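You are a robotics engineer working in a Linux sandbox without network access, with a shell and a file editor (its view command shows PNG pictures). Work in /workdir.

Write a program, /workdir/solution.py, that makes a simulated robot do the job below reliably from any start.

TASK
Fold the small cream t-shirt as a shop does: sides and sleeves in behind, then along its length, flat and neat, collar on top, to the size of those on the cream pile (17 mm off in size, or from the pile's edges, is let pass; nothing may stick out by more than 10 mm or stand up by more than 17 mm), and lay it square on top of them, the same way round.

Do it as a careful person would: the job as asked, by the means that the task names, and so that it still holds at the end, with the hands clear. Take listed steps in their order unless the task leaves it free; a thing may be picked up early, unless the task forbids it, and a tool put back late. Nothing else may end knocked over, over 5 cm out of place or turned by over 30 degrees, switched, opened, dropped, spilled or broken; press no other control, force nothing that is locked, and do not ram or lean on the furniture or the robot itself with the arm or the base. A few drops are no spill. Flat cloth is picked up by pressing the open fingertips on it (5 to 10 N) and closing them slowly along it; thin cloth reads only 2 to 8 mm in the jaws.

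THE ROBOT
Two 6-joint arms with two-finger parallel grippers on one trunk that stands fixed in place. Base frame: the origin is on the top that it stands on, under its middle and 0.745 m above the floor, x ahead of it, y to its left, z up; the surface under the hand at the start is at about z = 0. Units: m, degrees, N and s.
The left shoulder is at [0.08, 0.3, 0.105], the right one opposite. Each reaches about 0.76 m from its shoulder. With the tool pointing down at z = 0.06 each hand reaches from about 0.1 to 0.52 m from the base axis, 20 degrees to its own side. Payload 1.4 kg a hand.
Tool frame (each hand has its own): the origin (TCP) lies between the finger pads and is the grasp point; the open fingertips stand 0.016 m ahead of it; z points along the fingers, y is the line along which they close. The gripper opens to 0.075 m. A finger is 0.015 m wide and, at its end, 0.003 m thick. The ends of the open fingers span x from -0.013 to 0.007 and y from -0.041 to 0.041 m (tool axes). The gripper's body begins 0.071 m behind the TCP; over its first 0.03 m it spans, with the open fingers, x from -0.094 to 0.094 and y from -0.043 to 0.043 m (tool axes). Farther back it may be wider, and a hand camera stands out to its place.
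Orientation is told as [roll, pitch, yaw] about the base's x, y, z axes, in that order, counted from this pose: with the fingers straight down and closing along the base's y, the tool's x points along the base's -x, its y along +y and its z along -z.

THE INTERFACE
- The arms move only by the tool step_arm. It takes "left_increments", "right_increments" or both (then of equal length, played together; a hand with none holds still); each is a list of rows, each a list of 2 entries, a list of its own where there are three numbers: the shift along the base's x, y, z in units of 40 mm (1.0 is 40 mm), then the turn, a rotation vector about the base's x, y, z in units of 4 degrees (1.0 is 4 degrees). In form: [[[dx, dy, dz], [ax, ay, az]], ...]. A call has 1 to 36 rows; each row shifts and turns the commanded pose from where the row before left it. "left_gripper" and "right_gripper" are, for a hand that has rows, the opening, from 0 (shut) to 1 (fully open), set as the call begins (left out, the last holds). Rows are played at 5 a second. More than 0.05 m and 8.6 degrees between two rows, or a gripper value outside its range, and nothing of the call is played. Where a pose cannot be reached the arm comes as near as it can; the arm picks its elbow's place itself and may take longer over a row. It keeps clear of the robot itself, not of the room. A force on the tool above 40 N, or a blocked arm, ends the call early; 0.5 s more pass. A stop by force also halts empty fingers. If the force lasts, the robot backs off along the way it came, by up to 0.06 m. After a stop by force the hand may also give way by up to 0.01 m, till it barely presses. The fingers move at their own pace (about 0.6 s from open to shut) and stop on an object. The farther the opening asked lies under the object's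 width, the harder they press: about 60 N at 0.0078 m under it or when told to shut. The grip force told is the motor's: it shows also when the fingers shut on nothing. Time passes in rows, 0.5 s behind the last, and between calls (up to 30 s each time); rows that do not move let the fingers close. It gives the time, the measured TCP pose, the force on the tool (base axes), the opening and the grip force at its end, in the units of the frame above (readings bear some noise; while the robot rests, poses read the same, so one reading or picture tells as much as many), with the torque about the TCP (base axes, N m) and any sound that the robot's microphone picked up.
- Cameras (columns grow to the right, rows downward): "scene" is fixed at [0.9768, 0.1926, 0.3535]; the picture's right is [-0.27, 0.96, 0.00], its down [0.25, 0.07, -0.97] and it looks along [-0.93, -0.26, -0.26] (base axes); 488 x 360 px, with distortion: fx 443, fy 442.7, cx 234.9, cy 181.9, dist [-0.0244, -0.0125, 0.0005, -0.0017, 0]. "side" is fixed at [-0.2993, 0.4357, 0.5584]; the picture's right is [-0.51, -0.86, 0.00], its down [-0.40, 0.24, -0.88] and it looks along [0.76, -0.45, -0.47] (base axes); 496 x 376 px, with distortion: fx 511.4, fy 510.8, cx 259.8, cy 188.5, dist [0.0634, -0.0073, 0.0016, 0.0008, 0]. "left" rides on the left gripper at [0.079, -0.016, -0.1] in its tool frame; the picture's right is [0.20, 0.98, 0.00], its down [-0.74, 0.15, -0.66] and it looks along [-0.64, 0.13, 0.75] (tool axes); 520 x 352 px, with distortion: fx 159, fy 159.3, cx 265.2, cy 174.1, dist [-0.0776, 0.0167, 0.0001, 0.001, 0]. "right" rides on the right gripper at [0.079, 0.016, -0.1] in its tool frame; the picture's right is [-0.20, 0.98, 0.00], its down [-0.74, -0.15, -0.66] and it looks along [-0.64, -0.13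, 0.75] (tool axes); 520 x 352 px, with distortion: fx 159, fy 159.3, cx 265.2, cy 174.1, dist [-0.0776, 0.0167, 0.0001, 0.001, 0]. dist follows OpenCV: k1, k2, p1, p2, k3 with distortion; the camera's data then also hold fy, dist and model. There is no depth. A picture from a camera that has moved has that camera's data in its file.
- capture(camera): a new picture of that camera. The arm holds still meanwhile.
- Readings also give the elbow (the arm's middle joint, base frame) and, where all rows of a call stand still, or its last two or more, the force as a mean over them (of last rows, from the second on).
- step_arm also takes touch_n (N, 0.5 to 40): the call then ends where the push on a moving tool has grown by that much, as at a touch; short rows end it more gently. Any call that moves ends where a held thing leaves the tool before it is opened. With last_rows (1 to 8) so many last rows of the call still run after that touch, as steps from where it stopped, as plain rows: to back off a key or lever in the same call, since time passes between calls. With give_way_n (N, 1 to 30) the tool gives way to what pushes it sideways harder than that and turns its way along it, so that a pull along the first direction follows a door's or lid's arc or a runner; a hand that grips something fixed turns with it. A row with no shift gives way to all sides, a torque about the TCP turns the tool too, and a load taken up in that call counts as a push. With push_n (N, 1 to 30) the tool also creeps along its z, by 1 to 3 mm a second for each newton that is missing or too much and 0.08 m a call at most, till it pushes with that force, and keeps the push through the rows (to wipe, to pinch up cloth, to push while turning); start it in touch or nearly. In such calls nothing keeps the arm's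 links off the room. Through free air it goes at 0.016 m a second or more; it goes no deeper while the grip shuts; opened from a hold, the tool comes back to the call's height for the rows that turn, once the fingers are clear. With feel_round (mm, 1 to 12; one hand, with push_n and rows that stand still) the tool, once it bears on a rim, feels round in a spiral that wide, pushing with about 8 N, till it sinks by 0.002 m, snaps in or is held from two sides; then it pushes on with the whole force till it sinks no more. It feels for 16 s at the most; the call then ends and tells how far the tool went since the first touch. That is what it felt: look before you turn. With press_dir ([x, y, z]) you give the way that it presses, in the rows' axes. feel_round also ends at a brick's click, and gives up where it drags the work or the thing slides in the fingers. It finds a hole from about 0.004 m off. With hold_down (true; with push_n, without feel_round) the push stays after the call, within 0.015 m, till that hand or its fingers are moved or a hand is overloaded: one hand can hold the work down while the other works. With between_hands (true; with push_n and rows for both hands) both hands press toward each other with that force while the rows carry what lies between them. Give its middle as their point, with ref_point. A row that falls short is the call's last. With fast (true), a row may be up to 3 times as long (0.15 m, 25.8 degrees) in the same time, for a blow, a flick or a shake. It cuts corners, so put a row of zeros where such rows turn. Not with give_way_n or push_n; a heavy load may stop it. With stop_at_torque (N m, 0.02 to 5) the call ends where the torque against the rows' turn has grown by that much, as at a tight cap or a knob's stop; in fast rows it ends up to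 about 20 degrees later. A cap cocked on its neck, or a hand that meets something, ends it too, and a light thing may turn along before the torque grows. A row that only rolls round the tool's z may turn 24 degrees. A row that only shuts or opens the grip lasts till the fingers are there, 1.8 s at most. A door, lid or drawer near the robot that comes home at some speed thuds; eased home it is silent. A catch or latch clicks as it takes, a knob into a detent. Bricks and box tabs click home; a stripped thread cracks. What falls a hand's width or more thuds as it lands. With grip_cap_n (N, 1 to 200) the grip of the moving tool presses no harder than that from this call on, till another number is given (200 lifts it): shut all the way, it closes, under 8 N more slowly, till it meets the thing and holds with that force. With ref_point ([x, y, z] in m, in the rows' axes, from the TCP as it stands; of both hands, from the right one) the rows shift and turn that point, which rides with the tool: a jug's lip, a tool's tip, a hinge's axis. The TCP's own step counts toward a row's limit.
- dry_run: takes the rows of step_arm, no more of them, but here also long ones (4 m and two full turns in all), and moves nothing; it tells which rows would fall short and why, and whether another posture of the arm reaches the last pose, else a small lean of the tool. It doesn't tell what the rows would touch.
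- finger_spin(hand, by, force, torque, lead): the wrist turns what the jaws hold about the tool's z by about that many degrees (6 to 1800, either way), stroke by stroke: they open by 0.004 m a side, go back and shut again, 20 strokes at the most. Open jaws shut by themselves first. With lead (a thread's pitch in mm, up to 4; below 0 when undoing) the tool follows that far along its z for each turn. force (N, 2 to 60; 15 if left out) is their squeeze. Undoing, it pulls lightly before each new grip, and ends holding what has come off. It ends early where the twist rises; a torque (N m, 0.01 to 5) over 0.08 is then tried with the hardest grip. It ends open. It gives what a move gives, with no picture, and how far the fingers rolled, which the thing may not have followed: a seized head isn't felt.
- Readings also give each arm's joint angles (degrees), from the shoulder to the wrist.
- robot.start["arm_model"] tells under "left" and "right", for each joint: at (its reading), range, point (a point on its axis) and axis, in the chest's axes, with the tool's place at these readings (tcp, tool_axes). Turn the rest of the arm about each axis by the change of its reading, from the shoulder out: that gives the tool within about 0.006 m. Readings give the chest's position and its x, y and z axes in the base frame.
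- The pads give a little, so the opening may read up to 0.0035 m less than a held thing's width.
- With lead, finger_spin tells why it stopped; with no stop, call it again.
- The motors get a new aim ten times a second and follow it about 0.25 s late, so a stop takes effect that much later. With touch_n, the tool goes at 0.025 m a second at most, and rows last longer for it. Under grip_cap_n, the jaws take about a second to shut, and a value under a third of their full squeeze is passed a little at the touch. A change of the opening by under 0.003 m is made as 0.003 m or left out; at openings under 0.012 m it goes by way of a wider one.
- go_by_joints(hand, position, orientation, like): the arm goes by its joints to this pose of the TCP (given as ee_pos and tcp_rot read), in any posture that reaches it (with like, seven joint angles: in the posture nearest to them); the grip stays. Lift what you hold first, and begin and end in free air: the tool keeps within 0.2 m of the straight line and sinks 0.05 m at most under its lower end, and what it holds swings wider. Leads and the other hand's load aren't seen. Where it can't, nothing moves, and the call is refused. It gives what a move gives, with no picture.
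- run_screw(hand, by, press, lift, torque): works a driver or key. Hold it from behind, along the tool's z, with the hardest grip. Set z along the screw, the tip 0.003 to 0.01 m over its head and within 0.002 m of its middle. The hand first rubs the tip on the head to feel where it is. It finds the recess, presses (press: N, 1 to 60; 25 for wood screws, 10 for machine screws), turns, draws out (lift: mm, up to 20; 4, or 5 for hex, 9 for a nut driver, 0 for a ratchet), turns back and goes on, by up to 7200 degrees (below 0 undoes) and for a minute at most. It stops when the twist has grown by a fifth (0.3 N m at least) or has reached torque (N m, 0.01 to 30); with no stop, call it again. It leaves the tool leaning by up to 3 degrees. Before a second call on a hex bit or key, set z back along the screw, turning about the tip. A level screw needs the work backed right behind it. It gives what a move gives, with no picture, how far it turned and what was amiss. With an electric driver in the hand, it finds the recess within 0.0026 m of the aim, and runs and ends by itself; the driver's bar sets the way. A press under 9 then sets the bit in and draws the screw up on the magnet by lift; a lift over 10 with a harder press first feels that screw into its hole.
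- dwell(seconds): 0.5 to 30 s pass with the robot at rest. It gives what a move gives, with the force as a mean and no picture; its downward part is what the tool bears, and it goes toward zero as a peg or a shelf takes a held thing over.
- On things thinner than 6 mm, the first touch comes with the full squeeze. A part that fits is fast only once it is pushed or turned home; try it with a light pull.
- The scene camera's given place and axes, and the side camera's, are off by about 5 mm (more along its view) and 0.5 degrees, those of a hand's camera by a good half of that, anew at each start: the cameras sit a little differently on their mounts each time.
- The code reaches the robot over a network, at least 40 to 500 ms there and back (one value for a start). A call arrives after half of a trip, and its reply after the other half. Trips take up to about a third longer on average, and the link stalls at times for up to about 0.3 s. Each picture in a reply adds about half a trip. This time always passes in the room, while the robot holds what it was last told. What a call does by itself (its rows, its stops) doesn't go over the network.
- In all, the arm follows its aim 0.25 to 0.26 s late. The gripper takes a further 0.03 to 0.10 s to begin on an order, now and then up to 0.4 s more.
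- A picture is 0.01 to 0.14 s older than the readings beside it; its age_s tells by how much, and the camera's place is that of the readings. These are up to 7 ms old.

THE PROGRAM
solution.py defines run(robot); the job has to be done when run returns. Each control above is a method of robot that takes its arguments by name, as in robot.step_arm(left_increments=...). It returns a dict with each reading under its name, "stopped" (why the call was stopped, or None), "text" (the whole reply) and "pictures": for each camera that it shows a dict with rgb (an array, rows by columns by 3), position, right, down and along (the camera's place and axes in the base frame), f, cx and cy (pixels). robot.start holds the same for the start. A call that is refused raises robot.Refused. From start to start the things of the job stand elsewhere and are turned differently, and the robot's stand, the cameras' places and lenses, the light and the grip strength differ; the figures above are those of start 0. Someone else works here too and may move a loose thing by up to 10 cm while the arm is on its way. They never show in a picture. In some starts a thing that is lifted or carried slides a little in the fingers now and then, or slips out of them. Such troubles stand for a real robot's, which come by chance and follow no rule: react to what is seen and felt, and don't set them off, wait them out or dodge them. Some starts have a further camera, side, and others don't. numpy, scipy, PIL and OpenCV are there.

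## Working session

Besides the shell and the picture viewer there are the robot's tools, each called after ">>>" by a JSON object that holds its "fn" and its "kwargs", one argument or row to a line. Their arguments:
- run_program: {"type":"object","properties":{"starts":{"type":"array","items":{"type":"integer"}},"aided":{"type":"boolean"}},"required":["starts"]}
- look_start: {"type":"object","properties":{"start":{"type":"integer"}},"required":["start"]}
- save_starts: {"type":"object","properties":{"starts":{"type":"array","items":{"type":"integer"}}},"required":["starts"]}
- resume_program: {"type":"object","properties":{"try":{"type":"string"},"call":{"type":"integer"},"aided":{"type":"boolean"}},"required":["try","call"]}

Start 0 reads:
t: 0.0
left_ee_pos: [0.3967, 0.2936, 0.117]
left_tcp_rot: [-0.7, 0.3, 0.0]
left_contact_force: [-0.5, 0.4, 0.2]
left_wrist_torque: [0.02, 0.0, 0.03]
left_finger_gap: 0.075
left_grasp_force: 0.1
left_joint angles: [0.7, 24.6, 0.0, 76.4, 79.3, 89.3, 0.7]
left_elbow: [0.1901, 0.298, 0.345]
right_ee_pos: [0.3985, -0.2945, 0.1239]
right_tcp_rot: [0.7, 0.6, -0.2]
right_contact_force: [-0.8, 0.1, 0.1]
right_wrist_torque: [0.01, -0.02, -0.01]
right_finger_gap: 0.075
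right_grasp_force: 0.1
right_joint angles: [0.5, 25.5, 0.0, 73.6, 81.5, 89.3, 0.7]
right_elbow: [0.1941, -0.299, 0.3429]
chest position: [-0.0002, 0.0001, 0.1048]
chest axes: [[1.0, 0.0, 0.0], [0.0, 1.0, 0.0], [0.0, 0.0, 1.0]]
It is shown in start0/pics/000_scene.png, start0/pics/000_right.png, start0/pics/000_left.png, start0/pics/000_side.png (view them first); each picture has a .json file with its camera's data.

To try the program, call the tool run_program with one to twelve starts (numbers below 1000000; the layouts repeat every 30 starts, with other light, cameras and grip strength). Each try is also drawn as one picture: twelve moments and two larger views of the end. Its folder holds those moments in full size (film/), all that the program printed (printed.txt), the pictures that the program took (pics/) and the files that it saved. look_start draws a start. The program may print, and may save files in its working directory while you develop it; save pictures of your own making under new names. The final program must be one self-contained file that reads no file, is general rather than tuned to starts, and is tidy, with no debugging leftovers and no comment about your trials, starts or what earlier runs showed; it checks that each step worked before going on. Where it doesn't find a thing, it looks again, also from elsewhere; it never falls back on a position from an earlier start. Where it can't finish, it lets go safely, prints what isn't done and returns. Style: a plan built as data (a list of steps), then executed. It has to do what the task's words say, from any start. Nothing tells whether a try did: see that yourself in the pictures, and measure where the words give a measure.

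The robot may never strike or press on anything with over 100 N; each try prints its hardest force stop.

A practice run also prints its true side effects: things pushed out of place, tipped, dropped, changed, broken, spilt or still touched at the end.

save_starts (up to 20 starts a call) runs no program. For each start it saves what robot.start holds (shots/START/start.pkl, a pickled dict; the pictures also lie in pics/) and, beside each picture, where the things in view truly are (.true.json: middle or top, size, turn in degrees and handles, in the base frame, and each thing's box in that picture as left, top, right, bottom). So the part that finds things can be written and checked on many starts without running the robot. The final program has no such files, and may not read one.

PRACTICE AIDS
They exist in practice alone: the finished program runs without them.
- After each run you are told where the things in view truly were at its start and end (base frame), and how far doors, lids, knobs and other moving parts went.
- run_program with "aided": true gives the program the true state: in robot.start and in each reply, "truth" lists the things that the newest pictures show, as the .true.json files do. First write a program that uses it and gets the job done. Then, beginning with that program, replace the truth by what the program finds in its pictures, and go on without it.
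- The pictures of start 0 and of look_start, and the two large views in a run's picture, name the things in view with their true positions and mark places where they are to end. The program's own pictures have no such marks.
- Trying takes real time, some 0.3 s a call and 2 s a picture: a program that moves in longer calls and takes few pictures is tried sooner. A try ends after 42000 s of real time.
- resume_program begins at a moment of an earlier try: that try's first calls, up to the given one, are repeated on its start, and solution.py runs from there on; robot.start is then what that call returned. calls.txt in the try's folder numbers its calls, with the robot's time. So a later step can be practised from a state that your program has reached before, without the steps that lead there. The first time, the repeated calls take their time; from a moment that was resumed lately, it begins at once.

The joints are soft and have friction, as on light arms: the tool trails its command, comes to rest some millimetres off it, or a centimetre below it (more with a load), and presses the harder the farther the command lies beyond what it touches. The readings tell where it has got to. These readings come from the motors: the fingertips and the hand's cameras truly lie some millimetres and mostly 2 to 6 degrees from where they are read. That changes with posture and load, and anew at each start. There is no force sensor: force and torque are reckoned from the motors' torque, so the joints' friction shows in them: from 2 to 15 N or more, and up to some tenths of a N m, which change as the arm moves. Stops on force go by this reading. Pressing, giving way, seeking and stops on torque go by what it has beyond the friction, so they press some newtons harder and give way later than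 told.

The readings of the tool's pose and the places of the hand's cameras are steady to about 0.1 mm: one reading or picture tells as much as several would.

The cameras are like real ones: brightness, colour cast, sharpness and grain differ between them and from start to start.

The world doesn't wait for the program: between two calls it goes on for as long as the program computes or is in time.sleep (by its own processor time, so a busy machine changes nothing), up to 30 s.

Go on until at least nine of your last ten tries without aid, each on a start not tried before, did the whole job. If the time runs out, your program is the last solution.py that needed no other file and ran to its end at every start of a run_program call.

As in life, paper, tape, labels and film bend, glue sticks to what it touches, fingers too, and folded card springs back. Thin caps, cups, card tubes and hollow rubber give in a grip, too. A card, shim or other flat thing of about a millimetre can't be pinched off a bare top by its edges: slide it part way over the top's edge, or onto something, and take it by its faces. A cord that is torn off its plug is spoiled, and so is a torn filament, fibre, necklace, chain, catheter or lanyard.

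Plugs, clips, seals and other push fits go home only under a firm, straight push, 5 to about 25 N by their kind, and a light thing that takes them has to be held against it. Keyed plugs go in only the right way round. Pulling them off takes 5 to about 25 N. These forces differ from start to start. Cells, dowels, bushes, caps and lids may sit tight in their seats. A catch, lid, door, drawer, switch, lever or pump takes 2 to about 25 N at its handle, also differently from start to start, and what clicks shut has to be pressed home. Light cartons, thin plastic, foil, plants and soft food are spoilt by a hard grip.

```bash
cd /workdir; ls -laR . | head -50; cat start0/pics/*.json; nproc; free -g; python3 -V; pip list 2>/dev/null
```

```text
.:
total 16
drwxr-xr-x  4 agent agent 4096 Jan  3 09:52 .
drwxr-xr-x 22 root  root  4096 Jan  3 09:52 ..
drwxr-xr-x  2 agent agent 4096 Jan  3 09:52 pics
drwxr-xr-x  3 agent agent 4096 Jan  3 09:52 start0

./pics:
total 8
drwxr-xr-x 2 agent agent 4096 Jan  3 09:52 .
drwxr-xr-x 4 agent agent 4096 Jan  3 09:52 ..

./start0:
total 12
drwxr-xr-x 3 agent agent 4096 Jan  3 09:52 .
drwxr-xr-x 4 agent agent 4096 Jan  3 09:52 ..
drwxr-xr-x 2 agent agent 4096 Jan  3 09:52 pics

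./start0/pics:
total 1052
drwxr-xr-x 2 agent agent   4096 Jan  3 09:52 .
drwxr-xr-x 3 agent agent   4096 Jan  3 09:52 ..
-rw-r--r-- 1 agent agent    271 Jan  1  1970 000_left.json
-rw-r--r-- 1 agent agent 283630 Jan  1  1970 000_left.png
-rw-r--r-- 1 agent agent    275 Jan  1  1970 000_right.json
-rw-r--r-- 1 agent agent 225007 Jan  1  1970 000_right.png
-rw-r--r-- 1 agent agent    277 Jan  1  1970 000_scene.json
-rw-r--r-- 1 agent agent 271712 Jan  1  1970 000_scene.png
-rw-r--r-- 1 agent agent    278 Jan  1  1970 000_side.json
-rw-r--r-- 1 agent agent 264806 Jan  1  1970 000_side.png
{"position": [0.3189, 0.278, 0.2169], "right": [-0.203, 0.9791, -0.0093], "down": [0.742, 0.1601, 0.651], "along": [0.6389, 0.1253, -0.759], "f": 159.0, "cx": 265.2, "cy": 174.1, "fy": 159.3, "dist": [-0.0776, 0.0167, 0.0001, 0.001, 0], "model": "radial", "age_s": 0.052}{"position": [0.3216, -0.2779, 0.2252], "right": [0.2077, 0.9782, 0.01], "down": [0.7452, -0.1648, 0.6462], "along": [0.6337, -0.1269, -0.7631], "f": 159.0, "cx": 265.2, "cy": 174.1, "fy": 159.3, "dist": [-0.0776, 0.0167, 0.0001, 0.001, 0], "model": "radial", "age_s": 0.029}{"position": [0.9768, 0.1926, 0.3535], "right": [-0.2662, 0.9639, 0.0], "down": [0.2491, 0.0688, -0.966], "along": [-0.9312, -0.2571, -0.2584], "f": 443.0, "cx": 234.9, "cy": 181.9, "fy": 442.7, "dist": [-0.0244, -0.0125, 0.0005, -0.0017, 0], "model": "radial", "age_s": 0.023}{"position": [-0.2993, 0.4357, 0.5584], "right": [-0.5107, -0.8598, 0.0], "down": [-0.4005, 0.2379, -0.8848], "along": [0.7607, -0.4519, -0.4659], "f": 511.4, "cx": 259.8, "cy": 188.5, "fy": 510.8, "dist": [0.0634, -0.0073, 0.0016, 0.0008, 0], "model": "radial", "age_s": 0.044}2
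               total        used        free      shared  buff/cache   available
Mem:               3           0           3           0           0           3
Swap:              0           0           0
Python 3.13.15
```

View /workdir/start0/pics/000_scene.png

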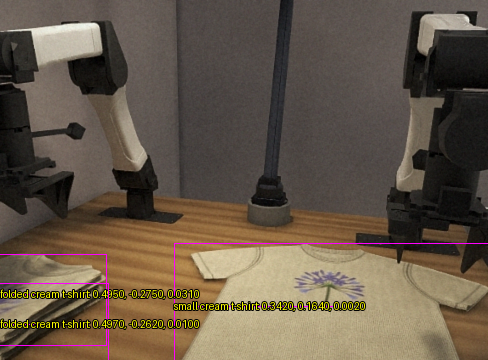

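View /workdir/start0/pics/000_side.png

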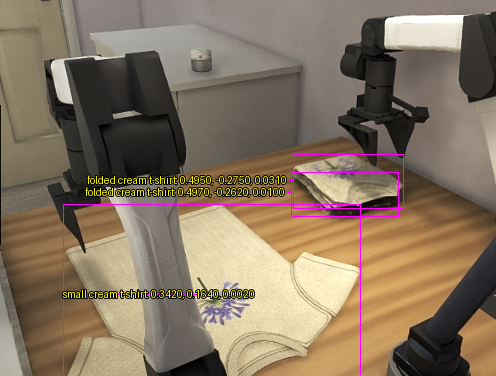

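View /workdir/start0/pics/000_left.png

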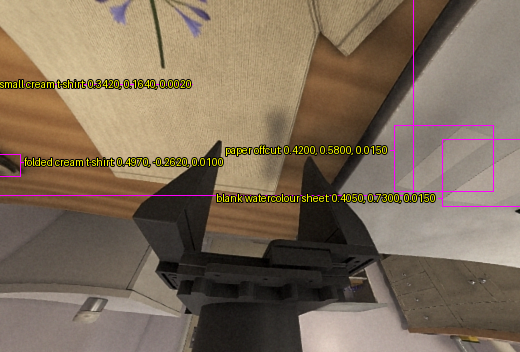

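View /workdir/start0/pics/000_right.png

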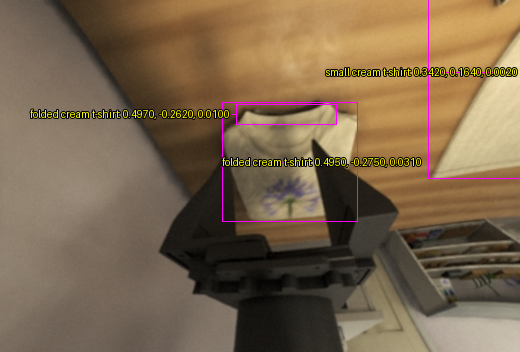

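>>> {"fn": "save_starts", "kwargs": {
  "starts": [0,1,2,3,4,5,6,7,8,9,10,11,12,13,14,15,16,17,18,19]
}}

```text
shots/0: start.pkl, pics/000_scene.true.json, pics/000_right.true.json, pics/000_left.true.json, pics/000_side.true.json
shots/1: start.pkl, pics/000_scene.true.json, pics/000_right.true.json, pics/000_left.true.json, pics/000_side.true.json
shots/2: start.pkl, pics/000_scene.true.json, pics/000_right.true.json, pics/000_left.true.json, pics/000_side.true.json
shots/3: start.pkl, pics/000_scene.true.json, pics/000_right.true.json, pics/000_left.true.json, pics/000_side.true.json
shots/4: start.pkl, pics/000_scene.true.json, pics/000_right.true.json, pics/000_left.true.json, pics/000_side.true.json
shots/5: start.pkl, pics/000_scene.true.json, pics/000_right.true.json, pics/000_left.true.json, pics/000_side.true.json
shots/6: start.pkl, pics/000_scene.true.json, pics/000_right.true.json, pics/000_left.true.json, pics/000_side.true.json
shots/7: start.pkl, pics/000_scene.true.json, pics/000_right.true.json, pics/000_left.true.json, pics/000_side.true.json
shots/8: start.pkl, pics/000_scene.true.json, pics/000_right.true.json, pics/000_left.true.json, pics/000_side.true.json
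shots/9: start.pkl, pics/000_scene.true.json, pics/000_right.true.json, pics/000_left.true.json, pics/000_side.true.json
shots/10: start.pkl, pics/000_scene.true.json, pics/000_right.true.json, pics/000_left.true.json, pics/000_side.true.json
shots/11: start.pkl, pics/000_scene.true.json, pics/000_right.true.json, pics/000_left.true.json, pics/000_side.true.json
shots/12: start.pkl, pics/000_scene.true.json, pics/000_right.true.json, pics/000_left.true.json, pics/000_side.true.json
shots/13: start.pkl, pics/000_scene.true.json, pics/000_right.true.json, pics/000_left.true.json, pics/000_side.true.json
shots/14: start.pkl, pics/000_scene.true.json, pics/000_right.true.json, pics/000_left.true.json, pics/000_side.true.json
shots/15: start.pkl, pics/000_scene.true.json, pics/000_right.true.json, pics/000_left.true.json, pics/000_side.true.json
shots/16: start.pkl, pics/000_scene.true.json, pics/000_right.true.json, pics/000_left.true.json, pics/000_side.true.json
shots/17: start.pkl, pics/000_scene.true.json, pics/000_right.true.json, pics/000_left.true.json, pics/000_side.true.json
shots/18: start.pkl, pics/000_scene.true.json, pics/000_right.true.json, pics/000_left.true.json, pics/000_side.true.json
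shots/19: start.pkl, pics/000_scene.true.json, pics/000_right.true.json, pics/000_left.true.json, pics/000_side.true.json
```

>>> {"fn": "look_start", "kwargs": {
  "start": 1
}}

```text
t: 0.0
left_ee_pos: [0.3943, 0.2941, 0.1223]
left_tcp_rot: [-0.5, 0.7, 0.2]
left_contact_force: [0.5, 1.1, -0.3]
left_wrist_torque: [0.0, 0.0, -0.03]
left_finger_gap: 0.075
left_grasp_force: 0.1
left_joint angles: [0.6, 24.6, 0.0, 75.3, 80.8, 89.4, 0.8]
left_elbow: [0.1901, 0.2989, 0.345]
right_ee_pos: [0.3975, -0.2939, 0.1246]
right_tcp_rot: [0.6, 0.6, -0.2]
right_contact_force: [-0.3, 0.1, 0.3]
right_wrist_torque: [0.02, 0.0, 0.0]
right_finger_gap: 0.075
right_grasp_force: 0.0
right_joint angles: [0.6, 25.3, 0.0, 73.8, 81.5, 89.4, 0.8]
right_elbow: [0.1931, -0.2991, 0.344]
chest position: [0.0002, 0.0001, 0.1051]
chest axes: [[1.0, 0.0, 0.0], [0.0, 1.0, 0.0], [0.0, 0.0, 1.0]]
pictures: runs/002_start1/pics/000_scene.png, runs/002_start1/pics/000_right.png, runs/002_start1/pics/000_left.png, runs/002_start1/pics/000_side.png
```

>>> {"fn": "save_starts", "kwargs": {
  "starts": [20,21,22,23,24,25,26,27,28,29]
}}

```text
shots/20: start.pkl, pics/000_scene.true.json, pics/000_right.true.json, pics/000_left.true.json, pics/000_side.true.json
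shots/21: start.pkl, pics/000_scene.true.json, pics/000_right.true.json, pics/000_left.true.json, pics/000_side.true.json
shots/22: start.pkl, pics/000_scene.true.json, pics/000_right.true.json, pics/000_left.true.json, pics/000_side.true.json
shots/23: start.pkl, pics/000_scene.true.json, pics/000_right.true.json, pics/000_left.true.json, pics/000_side.true.json
shots/24: start.pkl, pics/000_scene.true.json, pics/000_right.true.json, pics/000_left.true.json, pics/000_side.true.json
shots/25: start.pkl, pics/000_scene.true.json, pics/000_right.true.json, pics/000_left.true.json, pics/000_side.true.json
shots/26: start.pkl, pics/000_scene.true.json, pics/000_right.true.json, pics/000_left.true.json, pics/000_side.true.json
shots/27: start.pkl, pics/000_scene.true.json, pics/000_right.true.json, pics/000_left.true.json, pics/000_side.true.json
shots/28: start.pkl, pics/000_scene.true.json, pics/000_right.true.json, pics/000_left.true.json, pics/000_side.true.json
shots/29: start.pkl, pics/000_scene.true.json, pics/000_right.true.json, pics/000_left.true.json, pics/000_side.true.json
```

```bash
cd /workdir; ls shots/0 shots/0/pics; cat shots/0/pics/*.true.json; python3 -c "
import pickle
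s=pickle.load(open('shots/0/start.pkl','rb'))
for k,v in s.items():
    if k=='pictures':
        for c,p in v.items(): print(c,{a:(b if a!='rgb' else b.shape) for a,b in p.items()})
    else: print(k,repr(v))
"; python3 -c "
import numpy,scipy,cv2,PIL; print(numpy.__version__,scipy.__version__,cv2.__version__,PIL.__version__)
import pkgutil; print([m.name for m in pkgutil.iter_modules() if 'site' in str(m.module_finder) or 'dist' in str(m.module_finder)])"; which gcc g++ cc
```

```text
shots/0:
pics
start.pkl

shots/0/pics:
000_left.json
000_left.png
000_left.true.json
000_right.json
000_right.png
000_right.true.json
000_scene.json
000_scene.png
000_scene.true.json
000_side.json
000_side.png
000_side.true.json
{"time_s": 0.0, "things": [{"name": "small cream t-shirt", "centre": [0.342, 0.164, 0.002], "corners": [[0.22, 0.412, 0.003], [0.236, -0.092, 0.003], [0.579, 0.005, 0.002], [0.567, 0.338, 0.002]], "top_z": 0.01, "own_corners": [[0.579, 0.005, 0.002], [0.567, 0.338, 0.002], [0.22, 0.412, 0.003], [0.236, -0.092, 0.003]], "lies_open": 1.0, "neck": [0.139, 0.157, 0.002], "box": [-29, -26, 413, 195]}, {"name": "folded cream t-shirt", "centre": [0.495, -0.275, 0.031], "size": [0.189, 0.229, 0.021], "yaw": 85.0, "tilt": 0, "foot_top_z": [0.021, 0.042]}, {"name": "folded cream t-shirt", "centre": [0.497, -0.262, 0.01], "size": [0.189, 0.229, 0.021], "yaw": 82.0, "tilt": 0, "foot_top_z": [-0.002, 0.022], "box": [-3, 154, 20, 176]}, {"name": "paper offcut", "centre": [0.42, 0.58, 0.015], "corners": [[0.358, 0.555, 0.015], [0.477, 0.545, 0.015], [0.482, 0.605, 0.015], [0.363, 0.615, 0.015]], "top_z": 0.015, "own_corners": [[0.477, 0.545, 0.015], [0.482, 0.605, 0.015], [0.363, 0.615, 0.015], [0.358, 0.555, 0.015]], "lies_open": 1.0, "box": [394, 125, 493, 191]}, {"name": "blank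 watercolour sheet", "centre": [0.405, 0.73, 0.015], "corners": [[0.315, 0.785, 0.015], [0.321, 0.666, 0.015], [0.495, 0.675, 0.015], [0.489, 0.794, 0.015]], "top_z": 0.015, "own_corners": [[0.495, 0.675, 0.015], [0.489, 0.794, 0.015], [0.315, 0.785, 0.015], [0.321, 0.666, 0.015]], "lies_open": 1.0, "box": [442, 139, 537, 206]}]}{"time_s": 0.0, "things": [{"name": "small cream t-shirt", "centre": [0.342, 0.164, 0.002], "corners": [[0.22, 0.412, 0.003], [0.236, -0.092, 0.003], [0.579, 0.005, 0.002], [0.567, 0.338, 0.002]], "top_z": 0.01, "own_corners": [[0.579, 0.005, 0.002], [0.567, 0.338, 0.002], [0.22, 0.412, 0.003], [0.236, -0.092, 0.003]], "lies_open": 1.0, "neck": [0.139, 0.157, 0.002], "box": [428, -28, 563, 178]}, {"name": "folded cream t-shirt", "centre": [0.495, -0.275, 0.031], "size": [0.189, 0.229, 0.021], "yaw": 85.0, "tilt": 0, "foot_top_z": [0.021, 0.042], "box": [222, 102, 357, 221]}, {"name": "folded cream t-shirt", "centre": [0.497, -0.262, 0.01], "size": [0.189, 0.229, 0.021], "yaw": 82.0, "tilt": 0, "foot_top_z": [-0.002, 0.022], "box": [236, 104, 336, 124]}, {"name": "paper offcut", "centre": [0.42, 0.58, 0.015], "corners": [[0.358, 0.555, 0.015], [0.477, 0.545, 0.015], [0.482, 0.605, 0.015], [0.363, 0.615, 0.015]], "top_z": 0.015, "own_corners": [[0.477, 0.545, 0.015], [0.482, 0.605, 0.015], [0.363, 0.615, 0.015], [0.358, 0.555, 0.015]], "lies_open": 1.0}, {"name": "blank watercolour sheet", "centre": [0.405, 0.73, 0.015], "corners": [[0.315, 0.785, 0.015], [0.321, 0.666, 0.015], [0.495, 0.675, 0.015], [0.489, 0.794, 0.015]], "top_z": 0.015, "own_corners": [[0.495, 0.675, 0.015], [0.489, 0.794, 0.015], [0.315, 0.785, 0.015], [0.321, 0.666, 0.015]], "lies_open": 1.0}]}{"time_s": 0.0, "things": [{"name": "small cream t-shirt", "centre": [0.342, 0.164,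 0.002], "corners": [[0.22, 0.412, 0.003], [0.236, -0.092, 0.003], [0.579, 0.005, 0.002], [0.567, 0.338, 0.002]], "top_z": 0.01, "own_corners": [[0.579, 0.005, 0.002], [0.567, 0.338, 0.002], [0.22, 0.412, 0.003], [0.236, -0.092, 0.003]], "lies_open": 1.0, "neck": [0.139, 0.157, 0.002], "box": [174, 243, 491, 372]}, {"name": "folded cream t-shirt", "centre": [0.495, -0.275, 0.031], "size": [0.189, 0.229, 0.021], "yaw": 85.0, "tilt": 0, "foot_top_z": [0.021, 0.042], "box": [-23, 254, 106, 345]}, {"name": "folded cream t-shirt", "centre": [0.497, -0.262, 0.01], "size": [0.189, 0.229, 0.021], "yaw": 82.0, "tilt": 0, "foot_top_z": [-0.002, 0.022], "box": [-22, 283, 108, 364]}, {"name": "paper offcut", "centre": [0.42, 0.58, 0.015], "corners": [[0.358, 0.555, 0.015], [0.477, 0.545, 0.015], [0.482, 0.605, 0.015], [0.363, 0.615, 0.015]], "top_z": 0.015, "own_corners": [[0.477, 0.545, 0.015], [0.482, 0.605, 0.015], [0.363, 0.615, 0.015], [0.358, 0.555, 0.015]], "lies_open": 1.0}, {"name": "blank watercolour sheet", "centre": [0.405, 0.73, 0.015], "corners": [[0.315, 0.785, 0.015], [0.321, 0.666, 0.015], [0.495, 0.675, 0.015], [0.489, 0.794, 0.015]], "top_z": 0.015, "own_corners": [[0.495, 0.675, 0.015], [0.489, 0.794, 0.015], [0.315, 0.785, 0.015], [0.321, 0.666, 0.015]], "lies_open": 1.0}]}{"time_s": 0.0, "things": [{"name": "small cream t-shirt", "centre": [0.342, 0.164, 0.002], "corners": [[0.22, 0.412, 0.003], [0.236, -0.092, 0.003], [0.579, 0.005, 0.002], [0.567, 0.338, 0.002]], "top_z": 0.01, "own_corners": [[0.579, 0.005, 0.002], [0.567, 0.338, 0.002], [0.22, 0.412, 0.003], [0.236, -0.092, 0.003]], "lies_open": 1.0, "neck": [0.139, 0.157, 0.002], "box": [63, 204, 360, 386]}, {"name": "folded cream t-shirt", "centre": [0.495, -0.275, 0.031], "size": [0.189, 0.229, 0.021], "yaw":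 85.0, "tilt": 0, "foot_top_z": [0.021, 0.042], "box": [293, 154, 403, 208]}, {"name": "folded cream t-shirt", "centre": [0.497, -0.262, 0.01], "size": [0.189, 0.229, 0.021], "yaw": 82.0, "tilt": 0, "foot_top_z": [-0.002, 0.022], "box": [291, 172, 398, 216]}, {"name": "paper offcut", "centre": [0.42, 0.58, 0.015], "corners": [[0.358, 0.555, 0.015], [0.477, 0.545, 0.015], [0.482, 0.605, 0.015], [0.363, 0.615, 0.015]], "top_z": 0.015, "own_corners": [[0.477, 0.545, 0.015], [0.482, 0.605, 0.015], [0.363, 0.615, 0.015], [0.358, 0.555, 0.015]], "lies_open": 1.0}, {"name": "blank watercolour sheet", "centre": [0.405, 0.73, 0.015], "corners": [[0.315, 0.785, 0.015], [0.321, 0.666, 0.015], [0.495, 0.675, 0.015], [0.489, 0.794, 0.015]], "top_z": 0.015, "own_corners": [[0.495, 0.675, 0.015], [0.489, 0.794, 0.015], [0.315, 0.785, 0.015], [0.321, 0.666, 0.015]], "lies_open": 1.0}]}stopped None
text 't: 0.0\nleft_ee_pos: [0.3967, 0.2936, 0.117]\nleft_tcp_rot: [-0.7, 0.3, 0.0]\nleft_contact_force: [-0.5, 0.4, 0.2]\nleft_wrist_torque: [0.02, 0.0, 0.03]\nleft_finger_gap: 0.075\nleft_grasp_force: 0.1\nleft_joint angles: [0.7, 24.6, 0.0, 76.4, 79.3, 89.3, 0.7]\nleft_elbow: [0.1901, 0.298, 0.345]\nright_ee_pos: [0.3985, -0.2945, 0.1239]\nright_tcp_rot: [0.7, 0.6, -0.2]\nright_contact_force: [-0.8, 0.1, 0.1]\nright_wrist_torque: [0.01, -0.02, -0.01]\nright_finger_gap: 0.075\nright_grasp_force: 0.1\nright_joint angles: [0.5, 25.5, 0.0, 73.6, 81.5, 89.3, 0.7]\nright_elbow: [0.1941, -0.299, 0.3429]\nchest position: [-0.0002, 0.0001, 0.1048]\nchest axes: [[1.0, 0.0, 0.0], [0.0, 1.0, 0.0], [0.0, 0.0, 1.0]]'
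t 0.0
left_ee_pos [0.3967, 0.2936, 0.117]
left_tcp_rot [-0.7, 0.3, 0.0]
left_contact_force [-0.5, 0.4, 0.2]
left_wrist_torque [0.02, 0.0, 0.03]
left_finger_gap 0.075
left_grasp_force 0.1
left_joint angles [0.7, 24.6, 0.0, 76.4, 79.3, 89.3, 0.7]
left_elbow [0.1901, 0.298, 0.345]
right_ee_pos [0.3985, -0.2945, 0.1239]
right_tcp_rot [0.7, 0.6, -0.2]
right_contact_force [-0.8, 0.1, 0.1]
right_wrist_torque [0.01, -0.02, -0.01]
right_finger_gap 0.075
right_grasp_force 0.1
right_joint angles [0.5, 25.5, 0.0, 73.6, 81.5, 89.3, 0.7]
right_elbow [0.1941, -0.299, 0.3429]
chest position [-0.0002, 0.0001, 0.1048]
chest axes [[1.0, 0.0, 0.0], [0.0, 1.0, 0.0], [0.0, 0.0, 1.0]]
scene {'position': array([0.9768, 0.1926, 0.3535]), 'right': array([-0.2662,  0.9639,  0.    ]), 'down': array([ 0.2491,  0.0688, -0.966 ]), 'along': array([-0.9312, -0.2571, -0.2584]), 'f': 443.0, 'cx': 234.9, 'cy': 181.9, 'fy': 442.7, 'dist': array([-0.0244, -0.0125,  0.0005, -0.0017,  0.    ]), 'model': 'radial', 'age_s': 0.023, 'rgb': (360, 488, 3)}
right {'position': array([ 0.3216, -0.2779,  0.2252]), 'right': array([0.2077, 0.9782, 0.01  ]), 'down': array([ 0.7452, -0.1648,  0.6462]), 'along': array([ 0.6337, -0.1269, -0.7631]), 'f': 159.0, 'cx': 265.2, 'cy': 174.1, 'fy': 159.3, 'dist': array([-0.0776,  0.0167,  0.0001,  0.001 ,  0.    ]), 'model': 'radial', 'age_s': 0.029, 'rgb': (352, 520, 3)}
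left {'position': array([0.3189, 0.278 , 0.2169]), 'right': array([-0.203 ,  0.9791, -0.0093]), 'down': array([0.742 , 0.1601, 0.651 ]), 'along': array([ 0.6389,  0.1253, -0.759 ]), 'f': 159.0, 'cx': 265.2, 'cy': 174.1, 'fy': 159.3, 'dist': array([-0.0776,  0.0167,  0.0001,  0.001 ,  0.    ]), 'model': 'radial', 'age_s': 0.052, 'rgb': (352, 520, 3)}
side {'position': array([-0.2993,  0.4357,  0.5584]), 'right': array([-0.5107, -0.8598,  0.    ]), 'down': array([-0.4005,  0.2379, -0.8848]), 'along': array([ 0.7607, -0.4519, -0.4659]), 'f': 511.4, 'cx': 259.8, 'cy': 188.5, 'fy': 510.8, 'dist': array([ 0.0634, -0.0073,  0.0016,  0.0008,  0.    ]), 'model': 'radial', 'age_s': 0.044, 'rgb': (376, 496, 3)}
arm_model {'left': {'at': [0.67, 24.63, 0.0, 76.37, 79.25, 89.33, 0.7], 'range': [[-148.0, 173.0], [-88.0, 118.0], [0.0, 0.0], [2.0, 175.0], [-88.0, 88.0], [2.0, 178.0], [-118.0, 118.0]], 'point': [[0.06, 0.3, -0.0409], [0.08, 0.2997, 0.0], [0.08, 0.2997, 0.0], [0.19, 0.2985, 0.24], [0.4419, 0.2955, 0.2521], [0.4811, 0.2951, 0.178], [0.4415, 0.2951, 0.1428]], 'axis': [[0.0, 0.0, -1.0], [0.0117, 0.9999, 0.0], [0.0, 0.0, 0.0], [0.0117, 0.9999, 0.0], [0.0117, 0.9999, 0.0], [0.9999, -0.0117, -0.0045], [0.0046, 0.0116, 0.9999]], 'slides': [False, False, False, False, False, False, False], 'tcp': [0.3968, 0.2936, 0.0121], 'tool_axes': [[-1.0, -0.0005, 0.0046], [-0.0005, 0.9999, -0.0116], [-0.0046, -0.0116, -0.9999]]}, 'right': {'at': [0.48, 25.47, 0.0, 73.62, 81.5, 89.32, 0.72], 'range': [[-148.0, 173.0], [-88.0, 118.0], [0.0, 0.0], [2.0, 175.0], [-88.0, 88.0], [2.0, 178.0], [-118.0, 118.0]], 'point': [[0.06, -0.3, -0.0409], [0.08, -0.2998, 0.0], [0.08, -0.2998, 0.0], [0.1935, -0.2988, 0.2384], [0.4449, -0.2967, 0.2589], [0.4836, -0.2964, 0.1845], [0.4438, -0.2963, 0.1496]], 'axis':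 [[0.0, 0.0, 1.0], [-0.0084, 1.0, 0.0], [0.0, 0.0, 0.0], [-0.0084, 1.0, 0.0], [-0.0084, 1.0, 0.0], [-0.9999, -0.0084, 0.0103], [-0.0104, 0.0118, -0.9999]], 'slides': [False, False, False, False, False, False, False], 'tcp': [0.3984, -0.2946, 0.0191], 'tool_axes': [[-0.9999, 0.0041, 0.0105], [0.0042, 0.9999, 0.0117], [-0.0104, 0.0118, -0.9999]]}}
2.3.5 1.16.1 4.12.0 12.3.0
['OpenGL', 'PIL', 'absl', 'etils', 'fsspec', 'glfw', 'importlib_resources', 'mujoco', 'numpy', 'scipy', 'typing_extensions', 'zipp']which: no gcc in (/usr/local/sbin:/usr/local/bin:/usr/sbin:/usr/bin:/sbin:/bin)
which: no g++ in (/usr/local/sbin:/usr/local/bin:/usr/sbin:/usr/bin:/sbin:/bin)
which: no cc in (/usr/local/sbin:/usr/local/bin:/usr/sbin:/usr/bin:/sbin:/bin)
```

```bash
cd /workdir; cat > summ.py <<'E'
import json,glob,pickle,numpy as np
for s in range(30):
    th={}
    for f in sorted(glob.glob(f'shots/{s}/pics/*.true.json')):
        for t in json.load(open(f))['things']:
            th[(t['name'],tuple(t['centre']))]=t
    st=pickle.load(open(f'shots/{s}/start.pkl','rb'))
    print('==',s,list(st['pictures']), st['left_ee_pos'],st['right_ee_pos'], st['pictures']['scene']['position'])
    for k,t in th.items():
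        if 'own_corners' in t and 'shirt' in t['name']:
            c=np.array(t['own_corners']);n=np.array(t['neck']); h=(c[0]+c[1])/2
            d=h-n
            print('  ',t['name'],t['centre'],'neck',t['neck'],'len %.3f hemw %.3f span %.3f ang %.1f'%(np.linalg.norm(d),np.linalg.norm(c[0]-c[1]),np.linalg.norm(c[2]-c[3]),np.degrees(np.arctan2(d[1],d[0]))))
        else: print('  ',t['name'],t['centre'],t.get('size'),t.get('yaw'),t.get('foot_top_z'))
E
python3 summ.py
```

```text
== 0 ['scene', 'right', 'left', 'side'] [0.3967, 0.2936, 0.117] [0.3985, -0.2945, 0.1239] [0.9768 0.1926 0.3535]
   small cream t-shirt [0.342, 0.164, 0.002] neck [0.139, 0.157, 0.002] len 0.434 hemw 0.333 span 0.504 ang 1.9
   folded cream t-shirt [0.495, -0.275, 0.031] [0.189, 0.229, 0.021] 85.0 [0.021, 0.042]
   folded cream t-shirt [0.497, -0.262, 0.01] [0.189, 0.229, 0.021] 82.0 [-0.002, 0.022]
   paper offcut [0.42, 0.58, 0.015] None None None
   blank watercolour sheet [0.405, 0.73, 0.015] None None None
== 1 ['scene', 'right', 'left', 'side'] [0.3943, 0.2941, 0.1223] [0.3975, -0.2939, 0.1246] [ 0.9659 -0.3396  0.3032]
   small cream t-shirt [0.431, -0.182, 0.002] neck [0.632, -0.207, 0.002] len 0.434 hemw 0.333 span 0.504 ang 172.9
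   folded cream t-shirt [0.364, 0.249, 0.031] [0.189, 0.229, 0.021] -106.0 [0.021, 0.042]
   folded cream t-shirt [0.36, 0.242, 0.01] [0.189, 0.229, 0.021] -109.0 [-0.002, 0.022]
   paper offcut [0.28, -0.63, 0.015] None None None
== 2 ['scene', 'right', 'left', 'side'] [0.3976, 0.2944, 0.1171] [0.3982, -0.2937, 0.1246] [-0.2941  0.5413  0.5014]
   small cream t-shirt [0.301, 0.078, 0.002] neck [0.098, 0.068, 0.002] len 0.434 hemw 0.333 span 0.505 ang 2.7
   folded cream t-shirt [0.336, -0.307, 0.031] [0.189, 0.229, 0.021] 69.0 [0.021, 0.042]
   folded cream t-shirt [0.342, -0.303, 0.01] [0.189, 0.229, 0.021] 67.0 [-0.002, 0.022]
   paper offcut [0.37, 0.53, 0.015] None None None
   blank watercolour sheet [0.355, 0.68, 0.015] None None None
== 3 ['scene', 'right', 'left', 'side'] [0.3976, 0.2939, 0.1162] [0.3978, -0.294, 0.1238] [ 0.0514 -0.7125  0.299 ]
   small cream t-shirt [0.425, -0.163, 0.002] neck [0.628, -0.152, 0.002] len 0.435 hemw 0.333 span 0.505 ang -177.0
   folded cream t-shirt [0.288, 0.33, 0.031] [0.189, 0.229, 0.021] -74.0 [0.021, 0.042]
   folded cream t-shirt [0.29, 0.327, 0.01] [0.189, 0.229, 0.021] -76.0 [-0.002, 0.022]
   paper offcut [0.28, -0.58, 0.015] None None None
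   desk fan [0.702, -0.595, 0.215] [0.268, 0.22, 0.399] -20.0 [0.015, 0.414]
== 4 ['scene', 'right', 'left', 'side'] [0.3969, 0.2937, 0.1175] [0.3979, -0.2939, 0.1248] [0.9339 0.3734 0.3246]
   small cream t-shirt [0.378, -0.126, 0.002] neck [0.579, -0.157, 0.002] len 0.435 hemw 0.333 span 0.504 ang 171.2
   folded cream t-shirt [0.349, 0.264, 0.031] [0.189, 0.229, 0.021] -83.0 [0.021, 0.042]
   folded cream t-shirt [0.351, 0.26, 0.01] [0.189, 0.229, 0.021] -86.0 [-0.002, 0.022]
   paper offcut [0.28, -0.58, 0.015] None None None
   desk fan [0.702, -0.595, 0.215] [0.268, 0.22, 0.399] -20.0 [0.015, 0.414]
== 5 ['scene', 'right', 'left', 'side'] [0.3974, 0.294, 0.1179] [0.3976, -0.2946, 0.1252] [ 0.8317 -0.4711  0.4397]
   small cream t-shirt [0.428, -0.133, 0.002] neck [0.63, -0.148, 0.002] len 0.434 hemw 0.333 span 0.504 ang 175.9
   folded cream t-shirt [0.275, 0.284, 0.031] [0.189, 0.229, 0.021] -112.0 [0.021, 0.042]
   folded cream t-shirt [0.269, 0.281, 0.01] [0.189, 0.229, 0.021] -114.0 [-0.002, 0.022]
   paper offcut [0.28, -0.58, 0.015] None None None
   desk fan [0.702, -0.595, 0.215] [0.268, 0.22, 0.399] -20.0 [0.015, 0.414]
== 6 ['scene', 'right', 'left', 'side'] [0.3969, 0.2932, 0.1166] [0.3977, -0.2942, 0.1244] [ 0.9962 -0.206   0.397 ]
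   small cream t-shirt [0.44, -0.145, 0.002] neck [0.643, -0.159, 0.002] len 0.435 hemw 0.333 span 0.505 ang 176.2
   folded cream t-shirt [0.252, 0.23, 0.031] [0.189, 0.229, 0.021] -81.0 [0.021, 0.042]
   folded cream t-shirt [0.254, 0.227, 0.01] [0.189, 0.229, 0.021] -83.0 [-0.002, 0.022]
   paper offcut [0.28, -0.58, 0.015] None None None
   desk fan [0.702, -0.595, 0.215] [0.268, 0.22, 0.399] -20.0 [0.015, 0.414]
== 7 ['scene', 'right', 'left', 'side'] [0.397, 0.2941, 0.117] [0.3975, -0.2942, 0.1242] [ 0.9376 -0.2445  0.4289]
   small cream t-shirt [0.381, -0.123, 0.002] neck [0.582, -0.092, 0.002] len 0.435 hemw 0.333 span 0.505 ang -171.2
   folded cream t-shirt [0.358, 0.298, 0.031] [0.189, 0.229, 0.021] -99.0 [0.021, 0.042]
   folded cream t-shirt [0.355, 0.284, 0.01] [0.189, 0.229, 0.021] -101.0 [-0.002, 0.022]
   desk fan [0.602, -0.595, 0.215] [0.268, 0.22, 0.399] -20.0 [0.015, 0.414]
   paper offcut [0.18, -0.58, 0.015] None None None
   desk fan speed dial [0.578, -0.661, 0.062] None None None
   desk fan vanes [0.587, -0.635, 0.28] None None None
== 8 ['scene', 'right', 'left', 'side'] [0.3962, 0.2937, 0.1169] [0.3977, -0.2942, 0.1243] [ 0.9673 -0.2527  0.3509]
   small cream t-shirt [0.354, -0.103, 0.002] neck [0.557, -0.096, 0.002] len 0.434 hemw 0.333 span 0.504 ang -178.1
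   folded cream t-shirt [0.303, 0.349, 0.031] [0.189, 0.229, 0.021] -94.0 [0.021, 0.042]
   folded cream t-shirt [0.302, 0.337, 0.01] [0.189, 0.229, 0.021] -96.0 [-0.002, 0.022]
   paper offcut [0.23, -0.53, 0.015] None None None
   desk fan [0.652, -0.545, 0.215] [0.268, 0.22, 0.399] -20.0 [0.015, 0.414]
   desk fan speed dial [0.628, -0.611, 0.062] None None None
   desk fan vanes [0.637, -0.585, 0.28] None None None
   blank watercolour sheet [0.245, -0.68, 0.015] None None None
== 9 ['scene', 'right', 'left', 'side'] [0.3986, 0.2943, 0.1117] [0.3973, -0.2948, 0.1241] [ 0.9995 -0.1902  0.3709]
   small cream t-shirt [0.396, -0.146, 0.002] neck [0.598, -0.167, 0.002] len 0.435 hemw 0.333 span 0.504 ang 174.0
   folded cream t-shirt [0.305, 0.273, 0.031] [0.189, 0.229, 0.021] -83.0 [0.021, 0.042]
   folded cream t-shirt [0.307, 0.269, 0.01] [0.189, 0.229, 0.021] -85.0 [-0.002, 0.022]
   paper offcut [0.28, -0.58, 0.015] None None None
   desk fan [0.702, -0.595, 0.215] [0.268, 0.22, 0.399] -20.0 [0.015, 0.414]
== 10 ['scene', 'right', 'left', 'side'] [0.397, 0.2936, 0.1179] [0.3975, -0.2947, 0.1255] [0.9719 0.2338 0.362 ]
   small cream t-shirt [0.397, -0.111, 0.002] neck [0.6, -0.114, 0.002] len 0.434 hemw 0.333 span 0.505 ang 179.3
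   folded cream t-shirt [0.382, 0.346, 0.031] [0.189, 0.229, 0.021] -83.0 [0.021, 0.042]
   folded cream t-shirt [0.384, 0.342, 0.01] [0.189, 0.229, 0.021] -86.0 [-0.002, 0.022]
   paper offcut [0.23, -0.53, 0.015] None None None
   desk fan [0.652, -0.545, 0.215] [0.268, 0.22, 0.399] -20.0 [0.015, 0.414]
   desk fan speed dial [0.628, -0.611, 0.062] None None None
   desk fan vanes [0.637, -0.585, 0.28] None None None
   blank watercolour sheet [0.245, -0.68, 0.015] None None None
== 11 ['scene', 'right', 'left', 'side'] [0.3969, 0.2939, 0.1186] [0.3979, -0.2934, 0.1253] [0.9475 0.3137 0.3283]
   small cream t-shirt [0.363, -0.091, 0.002] neck [0.566, -0.084, 0.002] len 0.435 hemw 0.332 span 0.504 ang -178.2
   folded cream t-shirt [0.401, 0.331, 0.031] [0.189, 0.229, 0.021] -70.0 [0.021, 0.042]
   folded cream t-shirt [0.403, 0.325, 0.01] [0.189, 0.229, 0.021] -73.0 [-0.002, 0.022]
   paper offcut [0.23, -0.53, 0.015] None None None
   desk fan [0.652, -0.545, 0.215] [0.268, 0.22, 0.399] -20.0 [0.015, 0.414]
   desk fan speed dial [0.628, -0.611, 0.062] None None None
   desk fan vanes [0.637, -0.585, 0.28] None None None
   blank watercolour sheet [0.245, -0.68, 0.015] None None None
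== 12 ['scene', 'right', 'left', 'side'] [0.3968, 0.2933, 0.117] [0.398, -0.294, 0.1246] [-0.3892  0.4571  0.4698]
   small cream t-shirt [0.319, 0.065, 0.002] neck [0.116, 0.064, 0.002] len 0.435 hemw 0.333 span 0.504 ang 0.3
   folded cream t-shirt [0.375, -0.373, 0.031] [0.189, 0.229, 0.021] 98.0 [0.021, 0.042]
   folded cream t-shirt [0.373, -0.37, 0.01] [0.189, 0.229, 0.021] 96.0 [-0.002, 0.022]
   paper offcut [0.37, 0.53, 0.015] None None None
   blank watercolour sheet [0.355, 0.68, 0.015] None None None
== 13 ['scene', 'right', 'left', 'side'] [0.3976, 0.2936, 0.117] [0.3973, -0.2935, 0.1245] [1.0068 0.2105 0.3059]
   small cream t-shirt [0.401, -0.145, 0.002] neck [0.603, -0.122, 0.002] len 0.434 hemw 0.333 span 0.504 ang -173.3
   folded cream t-shirt [0.277, 0.301, 0.031] [0.189, 0.229, 0.021] -87.0 [0.021, 0.042]
   folded cream t-shirt [0.278, 0.294, 0.01] [0.189, 0.229, 0.021] -90.0 [-0.002, 0.022]
   paper offcut [0.28, -0.58, 0.015] None None None
   desk fan [0.702, -0.595, 0.215] [0.268, 0.22, 0.399] -20.0 [0.015, 0.414]
== 14 ['scene', 'right', 'left', 'side'] [0.3979, 0.2936, 0.1171] [0.3974, -0.2936, 0.1241] [ 0.9542 -0.3531  0.2949]
   small cream t-shirt [0.412, -0.131, 0.002] neck [0.615, -0.134, 0.002] len 0.435 hemw 0.333 span 0.504 ang 179.1
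   folded cream t-shirt [0.277, 0.236, 0.031] [0.189, 0.229, 0.021] -93.0 [0.021, 0.042]
   folded cream t-shirt [0.275, 0.224, 0.01] [0.189, 0.229, 0.021] -95.0 [-0.002, 0.022]
   paper offcut [0.28, -0.58, 0.015] None None None
   desk fan [0.702, -0.595, 0.215] [0.268, 0.22, 0.399] -20.0 [0.015, 0.414]
== 15 ['scene', 'right', 'left', 'side'] [0.3978, 0.2941, 0.1171] [0.397, -0.2949, 0.1245] [-0.2983  0.5494  0.485 ]
   small cream t-shirt [0.297, 0.062, 0.002] neck [0.094, 0.061, 0.002] len 0.435 hemw 0.333 span 0.505 ang 0.3
   folded cream t-shirt [0.403, -0.365, 0.031] [0.189, 0.229, 0.021] 84.0 [0.021, 0.042]
   folded cream t-shirt [0.406, -0.351, 0.01] [0.189, 0.229, 0.021] 81.0 [-0.002, 0.022]
   paper offcut [0.37, 0.53, 0.015] None None None
   blank watercolour sheet [0.355, 0.68, 0.015] None None None
== 16 ['scene', 'right', 'left', 'side'] [0.3969, 0.2936, 0.1155] [0.3981, -0.2953, 0.1242] [1.0303 0.0664 0.3506]
   small cream t-shirt [0.427, -0.122, 0.002] neck [0.63, -0.115, 0.002] len 0.434 hemw 0.333 span 0.504 ang -178.1
   folded cream t-shirt [0.279, 0.221, 0.031] [0.189, 0.229, 0.021] -94.0 [0.021, 0.042]
   folded cream t-shirt [0.277, 0.209, 0.01] [0.189, 0.229, 0.021] -97.0 [-0.002, 0.022]
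   paper offcut [0.28, -0.58, 0.015] None None None
   desk fan [0.702, -0.595, 0.215] [0.268, 0.22, 0.399] -20.0 [0.015, 0.414]
== 17 ['scene', 'right', 'left', 'side'] [0.3971, 0.2945, 0.1172] [0.3973, -0.2944, 0.1248] [0.987  0.2805 0.2864]
   small cream t-shirt [0.363, -0.163, 0.002] neck [0.566, -0.154, 0.002] len 0.435 hemw 0.333 span 0.506 ang -177.4
   folded cream t-shirt [0.302, 0.28, 0.031] [0.189, 0.229, 0.021] -58.0 [0.021, 0.042]
   folded cream t-shirt [0.304, 0.269, 0.01] [0.189, 0.229, 0.021] -61.0 [-0.002, 0.022]
   paper offcut [0.28, -0.58, 0.015] None None None
   desk fan [0.702, -0.595, 0.215] [0.268, 0.22, 0.399] -20.0 [0.015, 0.414]
== 18 ['scene', 'right', 'left', 'side'] [0.397, 0.2938, 0.1069] [0.3977, -0.2941, 0.1245] [0.9961 0.1086 0.3869]
   small cream t-shirt [0.374, -0.066, 0.002] neck [0.576, -0.046, 0.002] len 0.434 hemw 0.333 span 0.505 ang -174.1
   folded cream t-shirt [0.275, 0.348, 0.031] [0.189, 0.229, 0.021] -90.0 [0.021, 0.042]
   folded cream t-shirt [0.274, 0.339, 0.01] [0.189, 0.229, 0.021] -92.0 [-0.002, 0.022]
   paper offcut [0.23, -0.53, 0.015] None None None
   desk fan [0.652, -0.545, 0.215] [0.268, 0.22, 0.399] -20.0 [0.015, 0.414]
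   desk fan speed dial [0.628, -0.611, 0.062] None None None
   desk fan vanes [0.637, -0.585, 0.28] None None None
   blank watercolour sheet [0.245, -0.68, 0.015] None None None
== 19 ['scene', 'right', 'left', 'side'] [0.397, 0.2941, 0.118] [0.3983, -0.2939, 0.1249] [ 0.9745 -0.1554  0.4625]
   small cream t-shirt [0.364, -0.127, 0.002] neck [0.563, -0.086, 0.002] len 0.435 hemw 0.333 span 0.504 ang -168.5
   folded cream t-shirt [0.267, 0.276, 0.031] [0.189, 0.229, 0.021] -103.0 [0.021, 0.042]
   folded cream t-shirt [0.263, 0.266, 0.01] [0.189, 0.229, 0.021] -105.0 [-0.002, 0.022]
   paper offcut [0.28, -0.58, 0.015] None None None
   desk fan [0.702, -0.595, 0.215] [0.268, 0.22, 0.399] -20.0 [0.015, 0.414]
== 20 ['scene', 'right', 'left', 'side'] [0.3977, 0.294, 0.117] [0.3973, -0.2942, 0.1245] [1.0021 0.0083 0.3473]
   small cream t-shirt [0.318, 0.12, 0.002] neck [0.115, 0.108, 0.002] len 0.435 hemw 0.333 span 0.505 ang 3.3
   folded cream t-shirt [0.466, -0.206, 0.031] [0.189, 0.229, 0.021] 74.0 [0.021, 0.042]
   folded cream t-shirt [0.471, -0.198, 0.01] [0.189, 0.229, 0.021] 71.0 [-0.002, 0.022]
   paper offcut [0.42, 0.58, 0.015] None None None
   blank watercolour sheet [0.405, 0.73, 0.015] None None None
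== 21 ['scene', 'right', 'left', 'side'] [0.3973, 0.2937, 0.1171] [0.3976, -0.2939, 0.1245] [1.0172 0.0556 0.307 ]
   small cream t-shirt [0.387, -0.09, 0.002] neck [0.588, -0.063, 0.002] len 0.434 hemw 0.333 span 0.504 ang -172.3
   folded cream t-shirt [0.279, 0.316, 0.031] [0.189, 0.229, 0.021] -76.0 [0.021, 0.042]
   folded cream t-shirt [0.281, 0.314, 0.01] [0.189, 0.229, 0.021] -79.0 [-0.002, 0.022]
   paper offcut [0.23, -0.53, 0.015] None None None
   desk fan [0.652, -0.545, 0.215] [0.268, 0.22, 0.399] -20.0 [0.015, 0.414]
   desk fan speed dial [0.628, -0.611, 0.062] None None None
   desk fan vanes [0.637, -0.585, 0.28] None None None
   blank watercolour sheet [0.245, -0.68, 0.015] None None None
== 22 ['scene', 'right', 'left', 'side'] [0.3982, 0.2937, 0.1177] [0.3979, -0.2931, 0.125] [0.9385 0.3346 0.3841]
   small cream t-shirt [0.404, -0.158, 0.002] neck [0.607, -0.159, 0.002] len 0.435 hemw 0.333 span 0.505 ang 179.7
   folded cream t-shirt [0.4, 0.285, 0.031] [0.189, 0.229, 0.021] -109.0 [0.021, 0.042]
   folded cream t-shirt [0.395, 0.28, 0.01] [0.189, 0.229, 0.021] -112.0 [-0.002, 0.022]
   paper offcut [0.28, -0.58, 0.015] None None None
   desk fan [0.702, -0.595, 0.215] [0.268, 0.22, 0.399] -20.0 [0.015, 0.414]
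== 23 ['scene', 'right', 'left', 'side'] [0.3983, 0.2946, 0.1133] [0.3974, -0.2944, 0.1245] [0.9145 0.311  0.4785]
   small cream t-shirt [0.391, -0.118, 0.002] neck [0.593, -0.141, 0.002] len 0.435 hemw 0.332 span 0.505 ang 173.4
   folded cream t-shirt [0.27, 0.332, 0.031] [0.189, 0.229, 0.021] -82.0 [0.021, 0.042]
   folded cream t-shirt [0.272, 0.329, 0.01] [0.189, 0.229, 0.021] -84.0 [-0.002, 0.022]
   paper offcut [0.28, -0.58, 0.015] None None None
   desk fan [0.702, -0.595, 0.215] [0.268, 0.22, 0.399] -20.0 [0.015, 0.414]
== 24 ['scene', 'right', 'left', 'side'] [0.3978, 0.294, 0.1168] [0.3977, -0.2941, 0.1243] [1.0124 0.1067 0.3832]
   small cream t-shirt [0.412, -0.088, 0.002] neck [0.615, -0.088, 0.002] len 0.435 hemw 0.333 span 0.505 ang 179.9
   folded cream t-shirt [0.292, 0.332, 0.031] [0.189, 0.229, 0.021] -90.0 [0.021, 0.042]
   folded cream t-shirt [0.29, 0.323, 0.01] [0.189, 0.229, 0.021] -92.0 [-0.002, 0.022]
   paper offcut [0.28, -0.58, 0.015] None None None
   desk fan [0.702, -0.595, 0.215] [0.268, 0.22, 0.399] -20.0 [0.015, 0.414]
== 25 ['scene', 'right', 'left', 'side'] [0.3968, 0.2938, 0.1172] [0.3976, -0.2946, 0.1245] [ 1.034  -0.0395  0.3133]
   small cream t-shirt [0.406, -0.14, 0.002] neck [0.608, -0.156, 0.002] len 0.434 hemw 0.333 span 0.505 ang 175.6
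   folded cream t-shirt [0.293, 0.264, 0.031] [0.189, 0.229, 0.021] -77.0 [0.021, 0.042]
   folded cream t-shirt [0.295, 0.262, 0.01] [0.189, 0.229, 0.021] -79.0 [-0.002, 0.022]
   paper offcut [0.28, -0.58, 0.015] None None None
   desk fan [0.702, -0.595, 0.215] [0.268, 0.22, 0.399] -20.0 [0.015, 0.414]
== 26 ['scene', 'right', 'left', 'side'] [0.3971, 0.2942, 0.1077] [0.3976, -0.2942, 0.1253] [ 0.9536 -0.2737  0.3843]
   small cream t-shirt [0.399, -0.06, 0.002] neck [0.602, -0.064, 0.002] len 0.435 hemw 0.333 span 0.504 ang 178.9
   folded cream t-shirt [0.292, 0.306, 0.031] [0.189, 0.229, 0.021] -85.0 [0.021, 0.042]
   folded cream t-shirt [0.294, 0.301, 0.01] [0.189, 0.229, 0.021] -87.0 [-0.002, 0.022]
   paper offcut [0.23, -0.53, 0.015] None None None
   desk fan [0.652, -0.545, 0.215] [0.268, 0.22, 0.399] -20.0 [0.015, 0.414]
   desk fan speed dial [0.628, -0.611, 0.062] None None None
   desk fan vanes [0.637, -0.585, 0.28] None None None
   blank watercolour sheet [0.245, -0.68, 0.015] None None None
== 27 ['scene', 'right', 'left', 'side'] [0.398, 0.2937, 0.1163] [0.3971, -0.2943, 0.1241] [ 0.9822 -0.2885  0.3081]
   small cream t-shirt [0.389, -0.177, 0.002] neck [0.592, -0.182, 0.002] len 0.435 hemw 0.332 span 0.504 ang 178.5
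   folded cream t-shirt [0.277, 0.262, 0.031] [0.189, 0.229, 0.021] -75.0 [0.021, 0.042]
   folded cream t-shirt [0.279, 0.26, 0.01] [0.189, 0.229, 0.021] -78.0 [-0.002, 0.022]
   paper offcut [0.28, -0.63, 0.015] None None None
== 28 ['scene', 'right', 'left', 'side'] [0.3979, 0.2937, 0.1171] [0.398, -0.2942, 0.1245] [ 0.0558 -0.7417  0.3202]
   small cream t-shirt [0.381, -0.081, 0.002] neck [0.579, -0.038, 0.002] len 0.434 hemw 0.332 span 0.504 ang -167.8
   folded cream t-shirt [0.355, 0.35, 0.031] [0.189, 0.229, 0.021] -57.0 [0.021, 0.042]
   folded cream t-shirt [0.357, 0.339, 0.01] [0.189, 0.229, 0.021] -59.0 [-0.002, 0.022]
   paper offcut [0.23, -0.53, 0.015] None None None
   desk fan [0.652, -0.545, 0.215] [0.268, 0.22, 0.399] -20.0 [0.015, 0.414]
   desk fan speed dial [0.628, -0.611, 0.062] None None None
   desk fan vanes [0.637, -0.585, 0.28] None None None
   blank watercolour sheet [0.245, -0.68, 0.015] None None None
== 29 ['scene', 'right', 'left', 'side'] [0.3976, 0.2942, 0.1161] [0.398, -0.2946, 0.1242] [ 1.333  -0.0815  0.4593]
   small cream t-shirt [0.317, 0.123, 0.002] neck [0.115, 0.105, 0.002] len 0.434 hemw 0.332 span 0.504 ang 5.2
   folded cream t-shirt [0.471, -0.245, 0.031] [0.189, 0.229, 0.021] 66.0 [0.021, 0.042]
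   folded cream t-shirt [0.477, -0.243, 0.01] [0.189, 0.229, 0.021] 63.0 [-0.002, 0.022]
   paper offcut [0.42, 0.58, 0.015] None None None
   blank watercolour sheet [0.405, 0.73, 0.015] None None None
```

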